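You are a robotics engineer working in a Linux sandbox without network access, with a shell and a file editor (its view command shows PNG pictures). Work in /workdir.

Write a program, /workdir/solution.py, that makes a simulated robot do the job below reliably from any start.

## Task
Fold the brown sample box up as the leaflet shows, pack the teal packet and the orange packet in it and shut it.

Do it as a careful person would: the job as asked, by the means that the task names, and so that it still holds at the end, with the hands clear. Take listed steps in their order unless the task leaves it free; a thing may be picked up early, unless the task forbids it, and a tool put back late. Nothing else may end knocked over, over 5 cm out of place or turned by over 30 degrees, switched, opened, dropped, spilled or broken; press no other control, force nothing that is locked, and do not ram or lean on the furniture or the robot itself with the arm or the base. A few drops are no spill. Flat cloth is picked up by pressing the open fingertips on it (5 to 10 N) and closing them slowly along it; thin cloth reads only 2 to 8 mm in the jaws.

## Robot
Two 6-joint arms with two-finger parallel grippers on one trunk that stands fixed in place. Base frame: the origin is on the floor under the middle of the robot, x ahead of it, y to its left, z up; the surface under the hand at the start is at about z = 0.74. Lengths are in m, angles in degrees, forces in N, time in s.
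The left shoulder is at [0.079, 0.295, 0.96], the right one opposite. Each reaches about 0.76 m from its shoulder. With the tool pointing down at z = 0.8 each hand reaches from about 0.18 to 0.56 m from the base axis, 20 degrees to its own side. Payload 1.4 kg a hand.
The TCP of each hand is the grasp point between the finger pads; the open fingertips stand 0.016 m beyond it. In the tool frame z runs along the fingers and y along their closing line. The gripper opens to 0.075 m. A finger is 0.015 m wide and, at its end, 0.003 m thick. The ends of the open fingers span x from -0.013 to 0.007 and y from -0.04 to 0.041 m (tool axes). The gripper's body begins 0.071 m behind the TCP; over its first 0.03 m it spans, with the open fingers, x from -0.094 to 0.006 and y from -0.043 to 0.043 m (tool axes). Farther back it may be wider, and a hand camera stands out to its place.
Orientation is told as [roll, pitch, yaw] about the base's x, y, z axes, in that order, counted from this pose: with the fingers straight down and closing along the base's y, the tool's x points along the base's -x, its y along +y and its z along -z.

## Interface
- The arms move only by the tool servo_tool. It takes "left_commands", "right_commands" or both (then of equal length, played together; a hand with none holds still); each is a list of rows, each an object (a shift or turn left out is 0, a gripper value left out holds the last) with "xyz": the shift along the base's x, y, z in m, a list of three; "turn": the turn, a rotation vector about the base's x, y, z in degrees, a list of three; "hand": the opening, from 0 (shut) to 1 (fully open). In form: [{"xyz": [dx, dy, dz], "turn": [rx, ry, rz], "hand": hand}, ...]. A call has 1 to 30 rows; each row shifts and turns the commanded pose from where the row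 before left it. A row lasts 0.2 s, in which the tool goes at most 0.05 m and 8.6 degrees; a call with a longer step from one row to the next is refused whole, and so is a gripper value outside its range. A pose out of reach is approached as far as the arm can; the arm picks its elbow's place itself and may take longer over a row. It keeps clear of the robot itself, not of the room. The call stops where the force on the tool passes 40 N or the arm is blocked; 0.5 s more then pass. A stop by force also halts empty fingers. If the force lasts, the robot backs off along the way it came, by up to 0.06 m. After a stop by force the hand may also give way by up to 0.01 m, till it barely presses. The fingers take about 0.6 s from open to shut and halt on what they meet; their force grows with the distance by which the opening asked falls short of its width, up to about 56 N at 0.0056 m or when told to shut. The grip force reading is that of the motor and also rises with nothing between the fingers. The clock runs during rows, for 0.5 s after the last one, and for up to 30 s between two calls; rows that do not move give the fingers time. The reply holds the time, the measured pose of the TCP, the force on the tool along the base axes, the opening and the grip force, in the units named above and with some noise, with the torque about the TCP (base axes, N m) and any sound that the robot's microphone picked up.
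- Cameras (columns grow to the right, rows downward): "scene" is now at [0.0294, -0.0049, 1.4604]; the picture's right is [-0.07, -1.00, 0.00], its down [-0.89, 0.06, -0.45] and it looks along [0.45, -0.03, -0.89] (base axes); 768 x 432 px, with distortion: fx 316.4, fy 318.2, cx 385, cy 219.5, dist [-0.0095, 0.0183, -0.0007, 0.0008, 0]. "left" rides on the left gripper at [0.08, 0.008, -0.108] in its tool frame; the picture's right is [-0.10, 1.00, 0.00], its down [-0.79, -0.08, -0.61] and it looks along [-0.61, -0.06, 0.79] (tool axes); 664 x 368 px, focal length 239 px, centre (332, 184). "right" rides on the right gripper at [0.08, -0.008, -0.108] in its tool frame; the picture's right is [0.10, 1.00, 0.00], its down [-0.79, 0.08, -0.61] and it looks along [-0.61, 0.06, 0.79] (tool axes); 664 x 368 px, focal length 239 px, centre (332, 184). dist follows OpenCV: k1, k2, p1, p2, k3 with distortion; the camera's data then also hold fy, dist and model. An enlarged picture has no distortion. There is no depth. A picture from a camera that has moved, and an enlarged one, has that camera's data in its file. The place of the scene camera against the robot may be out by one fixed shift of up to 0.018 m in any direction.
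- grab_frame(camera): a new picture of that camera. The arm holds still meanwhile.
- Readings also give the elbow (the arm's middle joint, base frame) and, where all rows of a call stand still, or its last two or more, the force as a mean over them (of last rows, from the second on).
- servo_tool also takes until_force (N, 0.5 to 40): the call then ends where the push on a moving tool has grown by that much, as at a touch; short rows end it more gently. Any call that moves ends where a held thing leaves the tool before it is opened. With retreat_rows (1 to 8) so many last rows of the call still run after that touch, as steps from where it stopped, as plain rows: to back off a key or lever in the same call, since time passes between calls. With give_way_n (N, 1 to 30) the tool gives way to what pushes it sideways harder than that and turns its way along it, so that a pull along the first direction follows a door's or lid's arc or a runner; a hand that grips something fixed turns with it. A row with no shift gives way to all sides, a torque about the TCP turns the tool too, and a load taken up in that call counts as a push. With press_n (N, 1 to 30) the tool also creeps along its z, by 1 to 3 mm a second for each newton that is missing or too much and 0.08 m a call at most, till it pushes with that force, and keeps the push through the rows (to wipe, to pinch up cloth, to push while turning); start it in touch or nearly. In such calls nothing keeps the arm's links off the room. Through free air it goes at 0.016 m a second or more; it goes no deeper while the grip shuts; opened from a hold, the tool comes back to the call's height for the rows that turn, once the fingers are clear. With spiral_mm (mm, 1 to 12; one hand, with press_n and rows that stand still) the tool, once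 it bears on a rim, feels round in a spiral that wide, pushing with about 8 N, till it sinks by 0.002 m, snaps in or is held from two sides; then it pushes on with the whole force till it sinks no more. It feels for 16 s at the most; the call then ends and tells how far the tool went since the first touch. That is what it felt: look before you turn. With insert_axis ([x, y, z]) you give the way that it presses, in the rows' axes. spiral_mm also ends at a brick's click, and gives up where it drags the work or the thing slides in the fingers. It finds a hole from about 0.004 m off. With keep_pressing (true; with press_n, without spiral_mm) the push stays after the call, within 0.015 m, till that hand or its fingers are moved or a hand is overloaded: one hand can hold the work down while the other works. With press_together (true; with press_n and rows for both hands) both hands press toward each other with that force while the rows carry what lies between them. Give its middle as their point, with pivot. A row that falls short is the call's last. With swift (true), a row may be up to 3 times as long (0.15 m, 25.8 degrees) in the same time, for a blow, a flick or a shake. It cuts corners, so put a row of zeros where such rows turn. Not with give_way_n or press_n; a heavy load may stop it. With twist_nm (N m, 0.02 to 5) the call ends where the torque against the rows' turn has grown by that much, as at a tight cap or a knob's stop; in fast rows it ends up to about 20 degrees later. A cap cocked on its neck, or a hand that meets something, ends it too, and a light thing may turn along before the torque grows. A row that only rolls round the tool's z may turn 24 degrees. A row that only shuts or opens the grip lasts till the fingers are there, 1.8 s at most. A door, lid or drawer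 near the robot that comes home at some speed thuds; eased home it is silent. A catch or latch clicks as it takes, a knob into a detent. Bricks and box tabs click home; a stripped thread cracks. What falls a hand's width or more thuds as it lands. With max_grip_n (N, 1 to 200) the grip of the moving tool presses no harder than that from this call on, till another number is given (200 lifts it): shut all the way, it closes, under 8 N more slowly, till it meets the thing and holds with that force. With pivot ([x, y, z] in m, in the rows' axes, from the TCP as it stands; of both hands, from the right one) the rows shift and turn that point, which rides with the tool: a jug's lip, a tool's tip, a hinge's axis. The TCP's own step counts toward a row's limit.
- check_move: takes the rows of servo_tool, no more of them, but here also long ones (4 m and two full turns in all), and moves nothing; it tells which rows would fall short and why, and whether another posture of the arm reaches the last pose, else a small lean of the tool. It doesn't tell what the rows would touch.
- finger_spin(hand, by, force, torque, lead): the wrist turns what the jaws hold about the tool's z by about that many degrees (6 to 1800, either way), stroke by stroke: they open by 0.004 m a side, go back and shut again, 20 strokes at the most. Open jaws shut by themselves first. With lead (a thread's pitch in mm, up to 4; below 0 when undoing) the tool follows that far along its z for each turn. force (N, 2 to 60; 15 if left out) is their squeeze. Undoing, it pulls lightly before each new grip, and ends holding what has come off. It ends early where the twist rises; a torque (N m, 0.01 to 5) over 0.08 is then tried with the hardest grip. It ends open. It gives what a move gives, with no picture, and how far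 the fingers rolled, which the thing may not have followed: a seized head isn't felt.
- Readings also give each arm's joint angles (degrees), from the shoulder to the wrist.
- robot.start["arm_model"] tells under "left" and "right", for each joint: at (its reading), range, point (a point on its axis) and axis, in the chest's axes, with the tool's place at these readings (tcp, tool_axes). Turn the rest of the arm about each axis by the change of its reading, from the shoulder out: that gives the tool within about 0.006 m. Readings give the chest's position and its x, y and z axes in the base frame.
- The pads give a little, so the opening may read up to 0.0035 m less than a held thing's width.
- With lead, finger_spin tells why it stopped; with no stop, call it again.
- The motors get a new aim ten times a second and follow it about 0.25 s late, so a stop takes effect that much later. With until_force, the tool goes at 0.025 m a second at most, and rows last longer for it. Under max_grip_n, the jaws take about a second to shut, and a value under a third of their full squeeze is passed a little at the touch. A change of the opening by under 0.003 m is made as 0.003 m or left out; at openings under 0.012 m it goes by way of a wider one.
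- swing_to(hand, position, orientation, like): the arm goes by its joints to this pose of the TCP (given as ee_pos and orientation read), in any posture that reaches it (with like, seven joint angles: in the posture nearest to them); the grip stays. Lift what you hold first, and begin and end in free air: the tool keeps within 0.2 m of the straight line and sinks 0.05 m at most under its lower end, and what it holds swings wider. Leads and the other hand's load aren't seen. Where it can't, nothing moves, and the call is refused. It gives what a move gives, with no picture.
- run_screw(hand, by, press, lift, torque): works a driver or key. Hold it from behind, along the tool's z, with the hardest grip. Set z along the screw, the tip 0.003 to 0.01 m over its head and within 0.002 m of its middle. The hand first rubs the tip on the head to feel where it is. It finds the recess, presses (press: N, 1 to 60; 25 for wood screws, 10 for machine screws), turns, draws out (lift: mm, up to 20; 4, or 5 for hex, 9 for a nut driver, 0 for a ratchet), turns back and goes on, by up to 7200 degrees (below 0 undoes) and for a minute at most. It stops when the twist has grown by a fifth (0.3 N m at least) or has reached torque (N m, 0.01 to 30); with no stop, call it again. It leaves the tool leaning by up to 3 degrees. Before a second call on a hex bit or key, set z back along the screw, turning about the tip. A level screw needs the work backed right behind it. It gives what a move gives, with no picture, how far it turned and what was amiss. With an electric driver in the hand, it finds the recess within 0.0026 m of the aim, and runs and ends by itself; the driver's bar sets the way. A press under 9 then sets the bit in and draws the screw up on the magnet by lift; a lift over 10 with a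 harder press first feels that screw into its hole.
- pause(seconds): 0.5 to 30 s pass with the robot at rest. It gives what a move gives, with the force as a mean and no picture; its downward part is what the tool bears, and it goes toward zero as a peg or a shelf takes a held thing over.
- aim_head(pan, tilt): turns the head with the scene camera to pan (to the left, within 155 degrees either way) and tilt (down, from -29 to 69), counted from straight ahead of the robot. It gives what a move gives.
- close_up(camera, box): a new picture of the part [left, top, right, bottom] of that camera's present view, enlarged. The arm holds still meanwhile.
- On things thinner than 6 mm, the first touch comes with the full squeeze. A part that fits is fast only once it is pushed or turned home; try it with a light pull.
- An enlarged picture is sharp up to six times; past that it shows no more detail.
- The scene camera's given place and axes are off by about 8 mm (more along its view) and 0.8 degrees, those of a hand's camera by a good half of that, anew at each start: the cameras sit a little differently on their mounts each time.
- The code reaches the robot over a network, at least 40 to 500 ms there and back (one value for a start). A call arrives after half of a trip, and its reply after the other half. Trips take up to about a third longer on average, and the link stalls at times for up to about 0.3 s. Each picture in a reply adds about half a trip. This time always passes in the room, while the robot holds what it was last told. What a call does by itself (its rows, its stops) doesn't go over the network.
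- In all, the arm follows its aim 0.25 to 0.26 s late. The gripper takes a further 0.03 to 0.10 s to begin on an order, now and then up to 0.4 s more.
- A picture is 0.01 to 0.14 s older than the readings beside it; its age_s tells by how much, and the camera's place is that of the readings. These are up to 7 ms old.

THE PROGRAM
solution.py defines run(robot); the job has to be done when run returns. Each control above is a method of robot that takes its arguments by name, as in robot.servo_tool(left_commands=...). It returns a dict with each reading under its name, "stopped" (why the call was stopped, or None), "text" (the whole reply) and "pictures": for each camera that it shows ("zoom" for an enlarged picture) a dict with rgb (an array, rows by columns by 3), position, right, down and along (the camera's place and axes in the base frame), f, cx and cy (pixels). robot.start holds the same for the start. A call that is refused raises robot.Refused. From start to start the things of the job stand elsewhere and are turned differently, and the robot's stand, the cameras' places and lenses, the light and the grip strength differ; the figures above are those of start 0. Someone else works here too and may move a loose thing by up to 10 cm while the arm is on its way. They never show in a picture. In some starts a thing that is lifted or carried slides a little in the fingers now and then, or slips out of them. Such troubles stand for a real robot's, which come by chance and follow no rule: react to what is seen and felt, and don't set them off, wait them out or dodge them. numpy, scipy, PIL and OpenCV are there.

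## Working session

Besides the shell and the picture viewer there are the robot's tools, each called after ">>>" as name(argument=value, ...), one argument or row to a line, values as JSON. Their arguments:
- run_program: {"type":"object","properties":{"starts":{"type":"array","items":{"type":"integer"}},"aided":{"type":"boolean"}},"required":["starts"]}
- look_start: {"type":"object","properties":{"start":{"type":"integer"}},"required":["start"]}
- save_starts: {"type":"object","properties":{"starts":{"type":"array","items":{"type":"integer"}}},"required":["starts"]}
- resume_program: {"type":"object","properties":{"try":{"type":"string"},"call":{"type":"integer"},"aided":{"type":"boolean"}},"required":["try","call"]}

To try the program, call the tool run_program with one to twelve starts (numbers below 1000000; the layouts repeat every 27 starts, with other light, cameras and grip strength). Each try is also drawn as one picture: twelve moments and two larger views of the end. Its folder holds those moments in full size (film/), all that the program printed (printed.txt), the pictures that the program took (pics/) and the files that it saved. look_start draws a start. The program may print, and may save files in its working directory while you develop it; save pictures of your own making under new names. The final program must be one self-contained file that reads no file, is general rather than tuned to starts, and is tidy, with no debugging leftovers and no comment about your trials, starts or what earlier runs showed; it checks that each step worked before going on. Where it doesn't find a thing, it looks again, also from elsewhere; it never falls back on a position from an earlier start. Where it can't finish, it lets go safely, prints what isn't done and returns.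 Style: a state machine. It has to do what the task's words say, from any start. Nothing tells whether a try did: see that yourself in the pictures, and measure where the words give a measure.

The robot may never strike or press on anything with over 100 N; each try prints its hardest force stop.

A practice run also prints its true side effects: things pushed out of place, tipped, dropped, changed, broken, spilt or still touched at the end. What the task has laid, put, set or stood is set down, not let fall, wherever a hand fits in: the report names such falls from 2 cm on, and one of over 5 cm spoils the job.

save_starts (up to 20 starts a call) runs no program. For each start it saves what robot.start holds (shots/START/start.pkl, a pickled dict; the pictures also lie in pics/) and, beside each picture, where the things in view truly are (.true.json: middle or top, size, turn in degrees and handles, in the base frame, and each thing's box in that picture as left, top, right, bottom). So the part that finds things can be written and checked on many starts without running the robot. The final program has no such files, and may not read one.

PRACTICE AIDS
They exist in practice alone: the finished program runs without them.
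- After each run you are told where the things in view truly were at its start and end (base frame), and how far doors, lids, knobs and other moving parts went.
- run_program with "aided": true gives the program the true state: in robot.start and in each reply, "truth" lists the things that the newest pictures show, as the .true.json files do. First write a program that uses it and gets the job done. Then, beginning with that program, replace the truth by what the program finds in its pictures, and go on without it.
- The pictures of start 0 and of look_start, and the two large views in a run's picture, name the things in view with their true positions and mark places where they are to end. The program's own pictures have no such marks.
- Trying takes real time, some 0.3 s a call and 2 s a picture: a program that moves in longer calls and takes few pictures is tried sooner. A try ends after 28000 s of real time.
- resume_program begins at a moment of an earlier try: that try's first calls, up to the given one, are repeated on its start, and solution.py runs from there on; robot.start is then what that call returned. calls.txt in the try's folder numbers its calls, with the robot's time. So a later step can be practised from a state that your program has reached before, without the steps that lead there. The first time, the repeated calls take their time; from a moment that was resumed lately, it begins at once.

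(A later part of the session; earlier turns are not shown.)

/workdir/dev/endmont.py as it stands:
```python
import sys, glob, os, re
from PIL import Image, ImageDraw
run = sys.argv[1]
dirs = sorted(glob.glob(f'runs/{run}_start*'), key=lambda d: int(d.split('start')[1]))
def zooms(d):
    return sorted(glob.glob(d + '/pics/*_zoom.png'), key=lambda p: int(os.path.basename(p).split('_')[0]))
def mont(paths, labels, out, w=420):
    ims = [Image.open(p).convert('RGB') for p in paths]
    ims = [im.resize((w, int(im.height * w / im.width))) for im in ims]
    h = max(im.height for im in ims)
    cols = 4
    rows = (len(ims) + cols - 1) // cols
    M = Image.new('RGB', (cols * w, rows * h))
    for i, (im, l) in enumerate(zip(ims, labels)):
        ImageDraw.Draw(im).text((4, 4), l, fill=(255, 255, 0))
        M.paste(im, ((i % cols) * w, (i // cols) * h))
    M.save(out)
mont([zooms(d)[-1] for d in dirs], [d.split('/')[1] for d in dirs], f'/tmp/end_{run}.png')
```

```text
truly, at the start (base frame, m): brown sample box middle [0.412, -0.032, 0.741], turned -70.0 degrees; teal packet middle [0.331, 0.267, 0.749], turned -104.0 degrees; brown sample box inside top [0.414, -0.031, 0.743], turned -70.0 degrees; orange packet middle [0.592, 0.178, 0.749], turned -112.0 degrees; brown sample box wall top middle [0.305, -0.07, 0.741], turned to -0.0 degrees (shut 90.0, open 0.0); brown sample box inner wall middle [0.28, -0.079, 0.741], turned to -0.0 degrees (shut 90.0, open 0.0); brown sample box front wall middle [0.331, -0.061, 0.741], turned to -0.0 degrees (shut 90.0, open 0.0); brown sample box right front ear middle [0.362, -0.151, 0.741], turned to -0.0 degrees (shut 90.0, open 0.0); brown sample box left front ear middle [0.298, 0.029, 0.741], turned to -0.0 degrees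 (shut 90.0, open 0.0); brown sample box right side middle [0.444, -0.122, 0.741], turned to -0.0 degrees (shut 90.0, open 0.0); brown sample box left side middle [0.38, 0.058, 0.741], turned to -0.0 degrees (shut 90.0, open 0.0); brown sample box back wall middle [0.493, -0.003, 0.741], turned to -0.0 degrees (shut 90.0, open 0.0); brown sample box right back ear middle [0.524, -0.093, 0.741], turned to 0.0 degrees (shut 90.0, open 0.0); brown sample box left back ear middle [0.46, 0.086, 0.741], turned to 0.0 degrees (shut 90.0, open 0.0); spool of white cord middle [0.5, 0.31, 0.763], turned 180.0 degrees; brown sample box lid middle [0.569, 0.024, 0.741], turned to -0.0 degrees (shut 90.0, open 0.0)
truly, at the end (base frame, m): brown sample box middle [0.36, -0.014, 0.741], turned -149.0 degrees; blue shorts middle [0.544, 0.58, 0.773], its own corners (two of the hem, then the upper outer ends) [[0.499, 0.591, 0.741], [0.507, 0.462, 0.741], [0.612, 0.462, 0.746], [0.637, 0.611, 0.742]], the middle of its top edge [0.564, 0.505, 0.741], 18% lying open; spool of white cord middle [0.5, 0.31, 0.763], turned 180.0 degrees
truly, parts that move: brown sample box wall top turns from 90 (shut) to 0 (open) degrees: -0 at the start, -0 to 97.7 on the way, 83 at the end; brown sample box inner wall turns from 90 (shut) to 0 (open) degrees: -0 at the start, -0 to 99.2 on the way, 96.1 at the end; brown sample box front wall turns from 90 (shut) to 0 (open) degrees: -0 at the start, -0.1 to 91.1 on the way, 89.4 at the end; brown sample box right front ear turns from 90 (shut) to 0 (open) degrees: -0 at the start, -40.3 to 151.8 on the way, 89.6 at the end; brown sample box left front ear turns from 90 (shut) to 0 (open) degrees: -0 at the start, -13.8 to 156.1 on the way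, 89.6 at the end; brown sample box right side turns from 90 (shut) to 0 (open) degrees: -0 at the start, -0 to 151.4 on the way, 90.6 at the end; brown sample box left side turns from 90 (shut) to 0 (open) degrees: -0 at the start, -0 to 143 on the way, 90 at the end; brown sample box back wall turns from 90 (shut) to 0 (open) degrees: -0 at the start, -7.1 to 90.6 on the way, 87.4 at the end

start 170: the program ran to its end; ended at 1791 s after 878 calls; force stops 0; side effects: none; picture: runs/109_start170/film.png
truly, at the start (base frame, m): brown sample box middle [0.347, -0.004, 0.741], turned -75.0 degrees; teal packet middle [0.409, 0.184, 0.749], turned 95.0 degrees; brown sample box inside top [0.349, -0.003, 0.743], turned -75.0 degrees; orange packet middle [0.279, 0.216, 0.749], turned -132.0 degrees; spool of white cord middle [0.4, 0.31, 0.763], turned 180.0 degrees; brown sample box right front ear middle [0.288, -0.119, 0.741], turned to -0.0 degrees (shut 90.0, open 0.0); brown sample box right side middle [0.372, -0.096, 0.741], turned to -0.0 degrees (shut 90.0, open 0.0); brown sample box front wall middle [0.264, -0.026, 0.741], turned to -0.0 degrees (shut 90.0, open 0.0); brown sample box wall top middle [0.238, -0.034, 0.741], turned to -0.0 degrees (shut 90.0, open 0.0); brown sample box inner wall middle [0.212, -0.041, 0.741], turned to 0.0 degrees (shut 90.0, open 0.0); brown sample box right back ear middle [0.454, -0.074, 0.741], turned to 0.0 degrees (shut 90.0, open 0.0); brown sample box back wall middle [0.43, 0.019, 0.741], turned to -0.0 degrees (shut 90.0, open 0.0); brown sample box left front ear middle [0.238, 0.065, 0.741], turned to -0.0 degrees (shut 90.0, open 0.0); brown sample box left side middle [0.322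, 0.088, 0.741], turned to -0.0 degrees (shut 90.0, open 0.0); brown sample box left back ear middle [0.404, 0.111, 0.741], turned to 0.0 degrees (shut 90.0, open 0.0); brown sample box left lid wing middle [0.488, 0.122, 0.741], turned to 0.0 degrees (shut 90.0, open 0.0)
truly, at the end (base frame, m): brown sample box middle [0.383, -0.025, 0.741], turned -29.0 degrees; blue shorts middle [0.444, 0.581, 0.773], its own corners (two of the hem, then the upper outer ends) [[0.399, 0.591, 0.741], [0.407, 0.462, 0.741], [0.512, 0.462, 0.746], [0.537, 0.611, 0.742]], the middle of its top edge [0.464, 0.505, 0.741], 18% lying open; spool of white cord middle [0.4, 0.31, 0.763], turned 180.0 degrees
truly, parts that move: brown sample box right front ear turns from 90 (shut) to 0 (open) degrees: -0 at the start, -38.3 to 151.3 on the way, 89.6 at the end; brown sample box right side turns from 90 (shut) to 0 (open) degrees: -0 at the start, -0 to 150.9 on the way, 91.3 at the end; brown sample box front wall turns from 90 (shut) to 0 (open) degrees: -0 at the start, -6.9 to 90.7 on the way, 89.5 at the end; brown sample box wall top turns from 90 (shut) to 0 (open) degrees: -0 at the start, -0.1 to 97.4 on the way, 82.9 at the end; brown sample box inner wall turns from 90 (shut) to 0 (open) degrees: 0 at the start, 0 to 108.1 on the way, 96.4 at the end; brown sample box right back ear turns from 90 (shut) to 0 (open) degrees: 0 at the start, -38.8 to 151.5 on the way, 89.5 at the end; brown sample box back wall turns from 90 (shut) to 0 (open) degrees: -0 at the start, -1.3 to 90.5 on the way, 87.4 at the end; brown sample box left front ear turns from 90 (shut) to 0 (open) degrees: -0 at the start, -13.9 to 152 on the way, 89.6 at the end

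start 172: the program ran to its end; ended at 2045 s after 969 calls; force stops 0; side effects: none; picture: runs/109_start172/film.png
truly, at the start (base frame, m): brown sample box middle [0.393, -0.089, 0.741], turned -123.0 degrees; teal packet middle [0.322, 0.123, 0.749], turned 130.0 degrees; brown sample box inside top [0.394, -0.089, 0.743], turned -123.0 degrees; orange packet middle [0.487, 0.155, 0.749], turned 6.0 degrees; blue shorts middle [0.494, 0.53, 0.773], its own corners (two of the hem, then the upper outer ends) [[0.448, 0.541, 0.741], [0.457, 0.412, 0.741], [0.562, 0.412, 0.746], [0.587, 0.561, 0.742]], the middle of its top edge [0.514, 0.455, 0.741], 18% lying open; brown sample box right front ear middle [0.267, -0.121, 0.741], turned to -0.0 degrees (shut 90.0, open 0.0); brown sample box right side middle [0.341, -0.169, 0.741], turned to -0.0 degrees (shut 90.0, open 0.0); brown sample box front wall middle [0.321, -0.042, 0.741], turned to -0.0 degrees (shut 90.0, open 0.0); brown sample box wall top middle [0.298, -0.027, 0.741], turned to -0.0 degrees (shut 90.0, open 0.0); brown sample box inner wall middle [0.275, -0.012, 0.741], turned to 0.0 degrees (shut 90.0, open 0.0); brown sample box right back ear middle [0.412, -0.215, 0.741], turned to 0.0 degrees (shut 90.0, open 0.0); brown sample box back wall middle [0.465, -0.135, 0.741], turned to -0.0 degrees (shut 90.0, open 0.0); brown sample box left front ear middle [0.372, 0.039, 0.741], turned to -0.0 degrees (shut 90.0, open 0.0); brown sample box left side middle [0.445, -0.008, 0.741], turned to -0.0 degrees (shut 90.0, open 0.0); brown sample box left back ear middle [0.516, -0.055, 0.741], turned to 0.0 degrees (shut 90.0, open 0.0); brown sample box right lid wing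 middle [0.488, -0.252, 0.741], turned to 0.0 degrees (shut 90.0, open 0.0)
truly, at the end (base frame, m): brown sample box middle [0.418, -0.069, 0.741], turned -146.0 degrees; blue shorts middle [0.494, 0.53, 0.773], its own corners (two of the hem, then the upper outer ends) [[0.448, 0.541, 0.741], [0.457, 0.412, 0.741], [0.562, 0.412, 0.746], [0.587, 0.561, 0.742]], the middle of its top edge [0.514, 0.455, 0.741], 18% lying open; spool of white cord middle [0.451, 0.263, 0.763], turned 179.0 degrees
truly, parts that move: brown sample box right front ear turns from 90 (shut) to 0 (open) degrees: -0 at the start, -32.2 to 152.2 on the way, 89.6 at the end; brown sample box right side turns from 90 (shut) to 0 (open) degrees: -0 at the start, -0 to 149.4 on the way, 91.2 at the end; brown sample box front wall turns from 90 (shut) to 0 (open) degrees: -0 at the start, -6.8 to 90.7 on the way, 89.5 at the end; brown sample box wall top turns from 90 (shut) to 0 (open) degrees: -0 at the start, -1.5 to 97.7 on the way, 79.8 at the end; brown sample box inner wall turns from 90 (shut) to 0 (open) degrees: 0 at the start, -1.2 to 101.5 on the way, 99.2 at the end; brown sample box right back ear turns from 90 (shut) to 0 (open) degrees: 0 at the start, -32.7 to 152 on the way, 89.5 at the end; brown sample box back wall turns from 90 (shut) to 0 (open) degrees: -0 at the start, -0.9 to 90.5 on the way, 87.5 at the end; brown sample box left front ear turns from 90 (shut) to 0 (open) degrees: -0 at the start, -16.1 to 152.9 on the way, 89.6 at the end

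start 173: the program ran to its end; ended at 2133 s after 985 calls; force stops 0; side effects: none; picture: runs/109_start173/film.png
truly, at the start (base frame, m): brown sample box middle [0.458, -0.091, 0.741], turned -76.0 degrees; teal packet middle [0.525, 0.123, 0.749], turned 29.0 degrees; brown sample box inside top [0.46, -0.091, 0.743], turned -76.0 degrees; orange packet middle [0.68, 0.1, 0.749], turned -12.0 degrees; brown sample box inner wall middle [0.322, -0.124, 0.741], turned to -0.0 degrees (shut 90.0, open 0.0); brown sample box wall top middle [0.348, -0.118, 0.741], turned to -0.0 degrees (shut 90.0, open 0.0); brown sample box front wall middle [0.375, -0.111, 0.741], turned to -0.0 degrees (shut 90.0, open 0.0); brown sample box right front ear middle [0.396, -0.204, 0.741], turned to -0.0 degrees (shut 90.0, open 0.0); brown sample box left front ear middle [0.351, -0.019, 0.741], turned to -0.0 degrees (shut 90.0, open 0.0); brown sample box right side middle [0.481, -0.184, 0.741], turned to -0.0 degrees (shut 90.0, open 0.0); spool of white cord middle [0.55, 0.21, 0.763], turned 180.0 degrees; brown sample box left side middle [0.436, 0.002, 0.741], turned to -0.0 degrees (shut 90.0, open 0.0); brown sample box back wall middle [0.542, -0.071, 0.741], turned to -0.0 degrees (shut 90.0, open 0.0); brown sample box left back ear middle [0.519, 0.022, 0.741], turned to 0.0 degrees (shut 90.0, open 0.0); brown sample box right back ear middle [0.564, -0.164, 0.741], turned to 0.0 degrees (shut 90.0, open 0.0); brown sample box left lid wing middle [0.603, 0.031, 0.741], turned to 0.0 degrees (shut 90.0, open 0.0)
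truly, at the end (base frame, m): brown sample box middle [0.385, -0.127, 0.741], turned -31.0 degrees; brown sample box inside top [0.386, -0.125, 0.743], turned -31.0 degrees; brown sample box wall top middle [0.354, -0.177, 0.79], turned to 81.6 degrees (shut 90.0, open 0.0); brown sample box front wall middle [0.353, -0.18, 0.766], turned to 89.5 degrees (shut 90.0, open 0.0); brown sample box inner wall middle [0.356, -0.174, 0.767], turned to 97.5 degrees (shut 90.0, open 0.0); brown sample box lid flap middle [0.359, -0.17, 0.771], turned to 87.3 degrees (shut 90.0, open 0.0); brown sample box left front ear middle [0.318, -0.155, 0.766], turned to 89.6 degrees (shut 90.0, open 0.0); blue shorts middle [0.594, 0.48, 0.773], its own corners (two of the hem, then the upper outer ends) [[0.548, 0.491, 0.741], [0.557, 0.362, 0.741], [0.662, 0.362, 0.746], [0.687, 0.51, 0.742]], the middle of its top edge [0.614, 0.405, 0.741], 18% lying open; brown sample box right side middle [0.446, -0.164, 0.766], turned to 90.7 degrees (shut 90.0, open 0.0); brown sample box right lid wing middle [0.442, -0.156, 0.772], turned to 98.8 degrees (shut 90.0, open 0.0); brown sample box lid middle [0.388, -0.121, 0.79], turned to 92.3 degrees (shut 90.0, open 0.0); brown sample box left lid wing middle [0.333, -0.09, 0.773], turned to 103.2 degrees (shut 90.0, open 0.0)
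truly, parts that move: brown sample box inner wall turns from 90 (shut) to 0 (open) degrees: -0 at the start, -0 to 110.6 on the way, 97.5 at the end; brown sample box wall top turns from 90 (shut) to 0 (open) degrees: -0 at the start, -0 to 98.6 on the way, 81.6 at the end; brown sample box front wall turns from 90 (shut) to 0 (open) degrees: -0 at the start, -6 to 90.7 on the way, 89.5 at the end; brown sample box right front ear turns from 90 (shut) to 0 (open) degrees: -0 at the start, -41.1 to 152.7 on the way, 89.6 at the end; brown sample box left front ear turns from 90 (shut) to 0 (open) degrees: -0 at the start, -13.7 to 150.6 on the way, 89.6 at the end; brown sample box right side turns from 90 (shut) to 0 (open) degrees: -0 at the start, -0 to 151.6 on the way, 90.7 at the end; brown sample box left side turns from 90 (shut) to 0 (open) degrees: -0 at the start, -0 to 143 on the way, 89.2 at the end; brown sample box back wall turns from 90 (shut) to 0 (open) degrees: -0 at the start, -2 to 90.5 on the way, 87.4 at the end

start 175: the program ran to its end; ended at 1864 s after 967 calls; force stops 0; side effects: none; picture: runs/109_start175/film.png
truly, at the start (base frame, m): brown sample box middle [0.469, -0.024, 0.741], turned -106.0 degrees; teal packet middle [0.388, 0.238, 0.749], turned 107.0 degrees; brown sample box inside top [0.471, -0.025, 0.743], turned -106.0 degrees; orange packet middle [0.502, 0.136, 0.749], turned 89.0 degrees; brown sample box right front ear middle [0.359, -0.093, 0.741], turned to -0.0 degrees (shut 90.0, open 0.0); brown sample box inner wall middle [0.334, 0.013, 0.741], turned to 0.0 degrees (shut 90.0, open 0.0); brown sample box wall top middle [0.36, 0.006, 0.741], turned to -0.0 degrees (shut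 90.0, open 0.0); brown sample box front wall middle [0.386, -0.001, 0.741], turned to -0.0 degrees (shut 90.0, open 0.0); brown sample box right side middle [0.443, -0.117, 0.741], turned to -0.0 degrees (shut 90.0, open 0.0); brown sample box left front ear middle [0.411, 0.091, 0.741], turned to -0.0 degrees (shut 90.0, open 0.0); blue shorts middle [0.494, 0.58, 0.773], its own corners (two of the hem, then the upper outer ends) [[0.449, 0.591, 0.741], [0.457, 0.462, 0.741], [0.562, 0.462, 0.746], [0.587, 0.611, 0.742]], the middle of its top edge [0.514, 0.505, 0.741], 18% lying open; brown sample box right back ear middle [0.525, -0.139, 0.741], turned to 0.0 degrees (shut 90.0, open 0.0); spool of white cord middle [0.45, 0.31, 0.763], turned 180.0 degrees; brown sample box left side middle [0.495, 0.068, 0.741], turned to -0.0 degrees (shut 90.0, open 0.0); brown sample box back wall middle [0.552, -0.048, 0.741], turned to -0.0 degrees (shut 90.0, open 0.0); brown sample box left back ear middle [0.577, 0.045, 0.741], turned to 0.0 degrees (shut 90.0, open 0.0)
truly, at the end (base frame, m): brown sample box middle [0.382, 0.024, 0.741], turned 166.0 degrees; blue shorts middle [0.494, 0.58, 0.773], its own corners (two of the hem, then the upper outer ends) [[0.449, 0.591, 0.741], [0.457, 0.462, 0.741], [0.562, 0.462, 0.746], [0.587, 0.611, 0.742]], the middle of its top edge [0.514, 0.505, 0.741], 18% lying open; spool of white cord middle [0.45, 0.31, 0.763], turned 180.0 degrees
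truly, parts that move: brown sample box right front ear turns from 90 (shut) to 0 (open) degrees: -0 at the start, -33.8 to 152.3 on the way, 89.6 at the end; brown sample box inner wall turns from 90 (shut) to 0 (open) degrees: 0 at the start, 0 to 101.4 on the way, 96 at the end; brown sample box wall top turns from 90 (shut) to 0 (open) degrees: -0 at the start, -0.1 to 97.5 on the way, 83.1 at the end; brown sample box front wall turns from 90 (shut) to 0 (open) degrees: -0 at the start, -9.9 to 90.7 on the way, 89.4 at the end; brown sample box right side turns from 90 (shut) to 0 (open) degrees: -0 at the start, -0 to 149.8 on the way, 90.6 at the end; brown sample box left front ear turns from 90 (shut) to 0 (open) degrees: -0 at the start, -13.5 to 150.9 on the way, 89.6 at the end; brown sample box right back ear turns from 90 (shut) to 0 (open) degrees: 0 at the start, -34.4 to 151.7 on the way, 89.4 at the end; brown sample box left side turns from 90 (shut) to 0 (open) degrees: -0 at the start, -0 to 142.9 on the way, 89.9 at the end

start 176: the program ran to its end; ended at 2154 s after 1012 calls; force stops 0; side effects: none; picture: runs/109_start176/film.png
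truly, at the start (base frame, m): brown sample box middle [0.502, -0.093, 0.741], turned -117.0 degrees; teal packet middle [0.331, 0.104, 0.749], turned -108.0 degrees; brown sample box inside top [0.503, -0.094, 0.743], turned -117.0 degrees; orange packet middle [0.585, 0.099, 0.749], turned 171.0 degrees; brown sample box right front ear middle [0.38, -0.138, 0.741], turned to -0.0 degrees (shut 90.0, open 0.0); brown sample box right side middle [0.458, -0.178, 0.741], turned to -0.0 degrees (shut 90.0, open 0.0); brown sample box front wall middle [0.426, -0.054, 0.741], turned to -0.0 degrees (shut 90.0, open 0.0); brown sample box wall top middle [0.402, -0.041, 0.741], turned to -0.0 degrees (shut 90.0, open 0.0); brown sample box inner wall middle [0.378, -0.029, 0.741], turned to 0.0 degrees (shut 90.0, open 0.0); brown sample box right back ear middle [0.534, -0.217, 0.741], turned to 0.0 degrees (shut 90.0, open 0.0); brown sample box back wall middle [0.578, -0.133, 0.741], turned to -0.0 degrees (shut 90.0, open 0.0); brown sample box left front ear middle [0.468, 0.032, 0.741], turned to -0.0 degrees (shut 90.0, open 0.0); brown sample box left side middle [0.546, -0.008, 0.741], turned to -0.0 degrees (shut 90.0, open 0.0); brown sample box right lid wing middle [0.613, -0.246, 0.741], turned to 0.0 degrees (shut 90.0, open 0.0); blue shorts middle [0.544, 0.48, 0.773], its own corners (two of the hem, then the upper outer ends) [[0.498, 0.491, 0.741], [0.507, 0.362, 0.741], [0.612, 0.362, 0.746], [0.637, 0.511, 0.742]], the middle of its top edge [0.564, 0.405, 0.741], 18% lying open; brown sample box lid middle [0.65, -0.17, 0.741], turned to -0.0 degrees (shut 90.0, open 0.0)
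truly, at the end (base frame, m): brown sample box middle [0.435, -0.005, 0.741], turned -174.0 degrees; blue shorts middle [0.544, 0.48, 0.773], its own corners (two of the hem, then the upper outer ends) [[0.498, 0.491, 0.741], [0.507, 0.362, 0.741], [0.612, 0.362, 0.746], [0.637, 0.511, 0.742]], the middle of its top edge [0.564, 0.405, 0.741], 18% lying open; spool of white cord middle [0.5, 0.21, 0.763], turned 180.0 degrees
truly, parts that move: brown sample box right front ear turns from 90 (shut) to 0 (open) degrees: -0 at the start, -34.1 to 152.1 on the way, 89.6 at the end; brown sample box right side turns from 90 (shut) to 0 (open) degrees: -0 at the start, -0 to 149.9 on the way, 91.6 at the end; brown sample box front wall turns from 90 (shut) to 0 (open) degrees: -0 at the start, -6.7 to 90.8 on the way, 89.5 at the end; brown sample box wall top turns from 90 (shut) to 0 (open) degrees: -0 at the start, -0.1 to 97.7 on the way, 79.7 at the end; brown sample box inner wall turns from 90 (shut) to 0 (open) degrees: 0 at the start, 0 to 110.8 on the way, 99.3 at the end; brown sample box right back ear turns from 90 (shut) to 0 (open) degrees: 0 at the start, -34.6 to 152.2 on the way, 89.5 at the end; brown sample box back wall turns from 90 (shut) to 0 (open) degrees: -0 at the start, -0.8 to 90.5 on the way, 87.4 at the end; brown sample box left front ear turns from 90 (shut) to 0 (open) degrees: -0 at the start, -12.6 to 150.7 on the way, 89.6 at the end

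start 178: the program ran to its end; ended at 2036 s after 995 calls; force stops 0; side effects: none; picture: runs/109_start178/film.png
truly, at the start (base frame, m): brown sample box middle [0.403, -0.087, 0.741], turned -98.0 degrees; teal packet middle [0.388, 0.104, 0.749], turned 88.0 degrees; brown sample box inside top [0.405, -0.088, 0.743], turned -98.0 degrees; orange packet middle [0.506, 0.095, 0.749], turned -90.0 degrees; brown sample box right side middle [0.391, -0.182, 0.741], turned to -0.0 degrees (shut 90.0, open 0.0); brown sample box right front ear middle [0.304, -0.171, 0.741], turned to -0.0 degrees (shut 90.0, open 0.0); brown sample box front wall middle [0.318, -0.076, 0.741], turned to -0.0 degrees (shut 90.0, open 0.0); brown sample box wall top middle [0.291, -0.073, 0.741], turned to -0.0 degrees (shut 90.0, open 0.0); brown sample box right back ear middle [0.475, -0.193, 0.741], turned to 0.0 degrees (shut 90.0, open 0.0); brown sample box inner wall middle [0.264, -0.069, 0.741], turned to -0.0 degrees (shut 90.0, open 0.0); brown sample box back wall middle [0.488, -0.099, 0.741], turned to -0.0 degrees (shut 90.0, open 0.0); brown sample box left front ear middle [0.329, 0.019, 0.741], turned to -0.0 degrees (shut 90.0, open 0.0); brown sample box left side middle [0.416, 0.007, 0.741], turned to -0.0 degrees (shut 90.0, open 0.0); brown sample box right lid wing middle [0.56, -0.193, 0.741], turned to 0.0 degrees (shut 90.0, open 0.0); brown sample box lid middle [0.568, -0.109, 0.741], turned to -0.0 degrees (shut 90.0, open 0.0); brown sample box left back ear middle [0.5, -0.004, 0.741], turned to 0.0 degrees (shut 90.0, open 0.0)
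truly, at the end (base frame, m): brown sample box middle [0.375, -0.069, 0.741], turned -164.0 degrees; blue shorts middle [0.544, 0.48, 0.773], its own corners (two of the hem, then the upper outer ends) [[0.498, 0.491, 0.741], [0.507, 0.362, 0.741], [0.612, 0.362, 0.746], [0.637, 0.511, 0.742]], the middle of its top edge [0.564, 0.405, 0.741], 18% lying open; spool of white cord middle [0.5, 0.21, 0.763], turned 180.0 degrees; brown sample box back wall middle [0.392, -0.129, 0.766], turned to 87.4 degrees (shut 90.0, open 0.0)
truly, parts that move: brown sample box right side turns from 90 (shut) to 0 (open) degrees: -0 at the start, -0 to 150.2 on the way, 91.2 at the end; brown sample box right front ear turns from 90 (shut) to 0 (open) degrees: -0 at the start, -35.3 to 153.2 on the way, 89.6 at the end; brown sample box front wall turns from 90 (shut) to 0 (open) degrees: -0 at the start, -7.4 to 90.7 on the way, 89.5 at the end; brown sample box wall top turns from 90 (shut) to 0 (open) degrees: -0 at the start, -0 to 97.3 on the way, 81.2 at the end; brown sample box right back ear turns from 90 (shut) to 0 (open) degrees: 0 at the start, -35.9 to 151.2 on the way, 89.5 at the end; brown sample box inner wall turns from 90 (shut) to 0 (open) degrees: -0 at the start, -0 to 105.9 on the way, 97.8 at the end; brown sample box back wall turns from 90 (shut) to 0 (open) degrees: -0 at the start, -1.6 to 90.5 on the way, 87.4 at the end; brown sample box left front ear turns from 90 (shut) to 0 (open) degrees: -0 at the start, -16.5 to 151.3 on the way, 89.6 at the end

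start 179: the program ran to its end; ended at 2167 s after 995 calls; force stops 0; side effects: none; picture: runs/109_start179/film.png
truly, at the start (base frame, m): brown sample box middle [0.465, -0.056, 0.741], turned -117.0 degrees; teal packet middle [0.336, 0.148, 0.749], turned -23.0 degrees; brown sample box inside top [0.466, -0.056, 0.743], turned -117.0 degrees; orange packet middle [0.534, 0.141, 0.749], turned 103.0 degrees; brown sample box right front ear middle [0.344, -0.102, 0.741], turned to -0.0 degrees (shut 90.0, open 0.0); brown sample box right side middle [0.422, -0.141, 0.741], turned to -0.0 degrees (shut 90.0, open 0.0); brown sample box wall top middle [0.364, -0.005, 0.741], turned to -0.0 degrees (shut 90.0, open 0.0); brown sample box front wall middle [0.388, -0.017, 0.741], turned to -0.0 degrees (shut 90.0, open 0.0); brown sample box inner wall middle [0.339, 0.007, 0.741], turned to 0.0 degrees (shut 90.0, open 0.0); blue shorts middle [0.494, 0.48, 0.773], its own corners (two of the hem, then the upper outer ends) [[0.448, 0.491, 0.741], [0.457, 0.362, 0.741], [0.562, 0.362, 0.746], [0.587, 0.511, 0.742]], the middle of its top edge [0.514, 0.405, 0.741], 18% lying open; brown sample box right back ear middle [0.498, -0.179, 0.741], turned to 0.0 degrees (shut 90.0, open 0.0); brown sample box left front ear middle [0.429, 0.069, 0.741], turned to -0.0 degrees (shut 90.0, open 0.0); brown sample box back wall middle [0.541, -0.094, 0.741], turned to -0.0 degrees (shut 90.0, open 0.0); brown sample box left side middle [0.508, 0.03, 0.741], turned to -0.0 degrees (shut 90.0, open 0.0); brown sample box right lid wing middle [0.578, -0.207, 0.741], turned to 0.0 degrees (shut 90.0, open 0.0); brown sample box left back ear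 middle [0.584, -0.008, 0.741], turned to 0.0 degrees (shut 90.0, open 0.0)
truly, at the end (base frame, m): brown sample box middle [0.371, -0.083, 0.741], turned -30.0 degrees; blue shorts middle [0.494, 0.48, 0.773], its own corners (two of the hem, then the upper outer ends) [[0.448, 0.491, 0.741], [0.457, 0.362, 0.741], [0.562, 0.362, 0.746], [0.587, 0.511, 0.742]], the middle of its top edge [0.514, 0.405, 0.741], 18% lying open; spool of white cord middle [0.45, 0.21, 0.763], turned 180.0 degrees; brown sample box wall top middle [0.343, -0.134, 0.79], turned to 83.1 degrees (shut 90.0, open 0.0); brown sample box front wall middle [0.341, -0.137, 0.766], turned to 89.4 degrees (shut 90.0, open 0.0); brown sample box inner wall middle [0.344, -0.131, 0.767], turned to 96.0 degrees (shut 90.0, open 0.0); brown sample box lid flap middle [0.347, -0.127, 0.767], turned to 85.8 degrees (shut 90.0, open 0.0); brown sample box left front ear middle [0.306, -0.113, 0.766], turned to 89.6 degrees (shut 90.0, open 0.0)
truly, parts that move: brown sample box right front ear turns from 90 (shut) to 0 (open) degrees: -0 at the start, -36.8 to 152.8 on the way, 89.6 at the end; brown sample box right side turns from 90 (shut) to 0 (open) degrees: -0 at the start, -0 to 150.5 on the way, 91.5 at the end; brown sample box wall top turns from 90 (shut) to 0 (open) degrees: -0 at the start, -0.1 to 97.7 on the way, 83.1 at the end; brown sample box front wall turns from 90 (shut) to 0 (open) degrees: -0 at the start, -8.1 to 90.8 on the way, 89.4 at the end; brown sample box inner wall turns from 90 (shut) to 0 (open) degrees: 0 at the start, 0 to 109.3 on the way, 96 at the end; brown sample box right back ear turns from 90 (shut) to 0 (open) degrees: 0 at the start, -37.4 to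 152.6 on the way, 89.5 at the end; brown sample box left front ear turns from 90 (shut) to 0 (open) degrees: -0 at the start, -13.8 to 151 on the way, 89.6 at the end; brown sample box back wall turns from 90 (shut) to 0 (open) degrees: -0 at the start, -1.5 to 90.5 on the way, 87.5 at the end

start 180: the program ran to its end; ended at 2044 s after 967 calls; force stops 0; side effects: none; picture: runs/109_start180/film.png
truly, at the start (base frame, m): brown sample box middle [0.468, -0.132, 0.741], turned -109.0 degrees; teal packet middle [0.429, 0.073, 0.749], turned 155.0 degrees; brown sample box inside top [0.469, -0.132, 0.743], turned -109.0 degrees; orange packet middle [0.534, 0.067, 0.749], turned -131.0 degrees; brown sample box right front ear middle [0.354, -0.193, 0.741], turned to -0.0 degrees (shut 90.0, open 0.0); brown sample box inner wall middle [0.335, -0.086, 0.741], turned to -0.0 degrees (shut 90.0, open 0.0); brown sample box wall top middle [0.361, -0.095, 0.741], turned to -0.0 degrees (shut 90.0, open 0.0); brown sample box front wall middle [0.387, -0.104, 0.741], turned to -0.0 degrees (shut 90.0, open 0.0); brown sample box right side middle [0.437, -0.222, 0.741], turned to -0.0 degrees (shut 90.0, open 0.0); brown sample box left front ear middle [0.416, -0.013, 0.741], turned to -0.0 degrees (shut 90.0, open 0.0); blue shorts middle [0.594, 0.48, 0.773], its own corners (two of the hem, then the upper outer ends) [[0.548, 0.491, 0.741], [0.557, 0.362, 0.741], [0.662, 0.362, 0.746], [0.687, 0.51, 0.742]], the middle of its top edge [0.614, 0.405, 0.741], 18% lying open; brown sample box right back ear middle [0.517, -0.25, 0.741], turned to 0.0 degrees (shut 90.0, open 0.0); brown sample box left side middle [0.499, -0.041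, 0.741], turned to -0.0 degrees (shut 90.0, open 0.0); brown sample box back wall middle [0.549, -0.16, 0.741], turned to -0.0 degrees (shut 90.0, open 0.0); spool of white cord middle [0.55, 0.21, 0.763], turned 180.0 degrees; brown sample box left back ear middle [0.58, -0.069, 0.741], turned to 0.0 degrees (shut 90.0, open 0.0)
truly, at the end (base frame, m): brown sample box middle [0.377, -0.137, 0.741], turned -176.0 degrees; brown sample box right back ear middle [0.338, -0.198, 0.765], turned to 89.5 degrees (shut 90.0, open 0.0); brown sample box back wall middle [0.382, -0.199, 0.766], turned to 87.4 degrees (shut 90.0, open 0.0); blue shorts middle [0.594, 0.48, 0.773], its own corners (two of the hem, then the upper outer ends) [[0.548, 0.491, 0.741], [0.557, 0.362, 0.741], [0.662, 0.362, 0.746], [0.687, 0.51, 0.742]], the middle of its top edge [0.614, 0.405, 0.741], 18% lying open; brown sample box right lid wing middle [0.313, -0.146, 0.772], turned to 98.5 degrees (shut 90.0, open 0.0); brown sample box right side middle [0.306, -0.142, 0.766], turned to 90.8 degrees (shut 90.0, open 0.0); brown sample box lid middle [0.378, -0.144, 0.79], turned to 92.3 degrees (shut 90.0, open 0.0)
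truly, parts that move: brown sample box right front ear turns from 90 (shut) to 0 (open) degrees: -0 at the start, -26.8 to 151.5 on the way, 89.6 at the end; brown sample box inner wall turns from 90 (shut) to 0 (open) degrees: -0 at the start, -0 to 108.7 on the way, 96.2 at the end; brown sample box wall top turns from 90 (shut) to 0 (open) degrees: -0 at the start, -0.1 to 97.7 on the way, 82.9 at the end; brown sample box front wall turns from 90 (shut) to 0 (open) degrees: -0 at the start, -8 to 90.7 on the way, 89.4 at the end; brown sample box right side turns from 90 (shut) to 0 (open) degrees: -0 at the start, -0 to 147.6 on the way, 90.8 at the end; brown sample box left front ear turns from 90 (shut) to 0 (open) degrees: -0 at the start, -14.7 to 150.4 on the way, 89.6 at the end; brown sample box right back ear turns from 90 (shut) to 0 (open) degrees: 0 at the start, -27.2 to 152.8 on the way, 89.5 at the end; brown sample box left side turns from 90 (shut) to 0 (open) degrees: -0 at the start, -0 to 143.5 on the way, 89.2 at the end
```

```bash
cd /workdir && cmp solution.py solution_v9.py && echo same && python3 dev/endmont.py 109; python3 dev/packmont.py 109; ls -la /tmp/end_109.png /tmp/pack_109.png
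```

```text
same
-rw-r--r-- 1 agent agent 1505093 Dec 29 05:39 /tmp/end_109.png
-rw-r--r-- 1 agent agent 1614854 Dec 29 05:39 /tmp/pack_109.png
```

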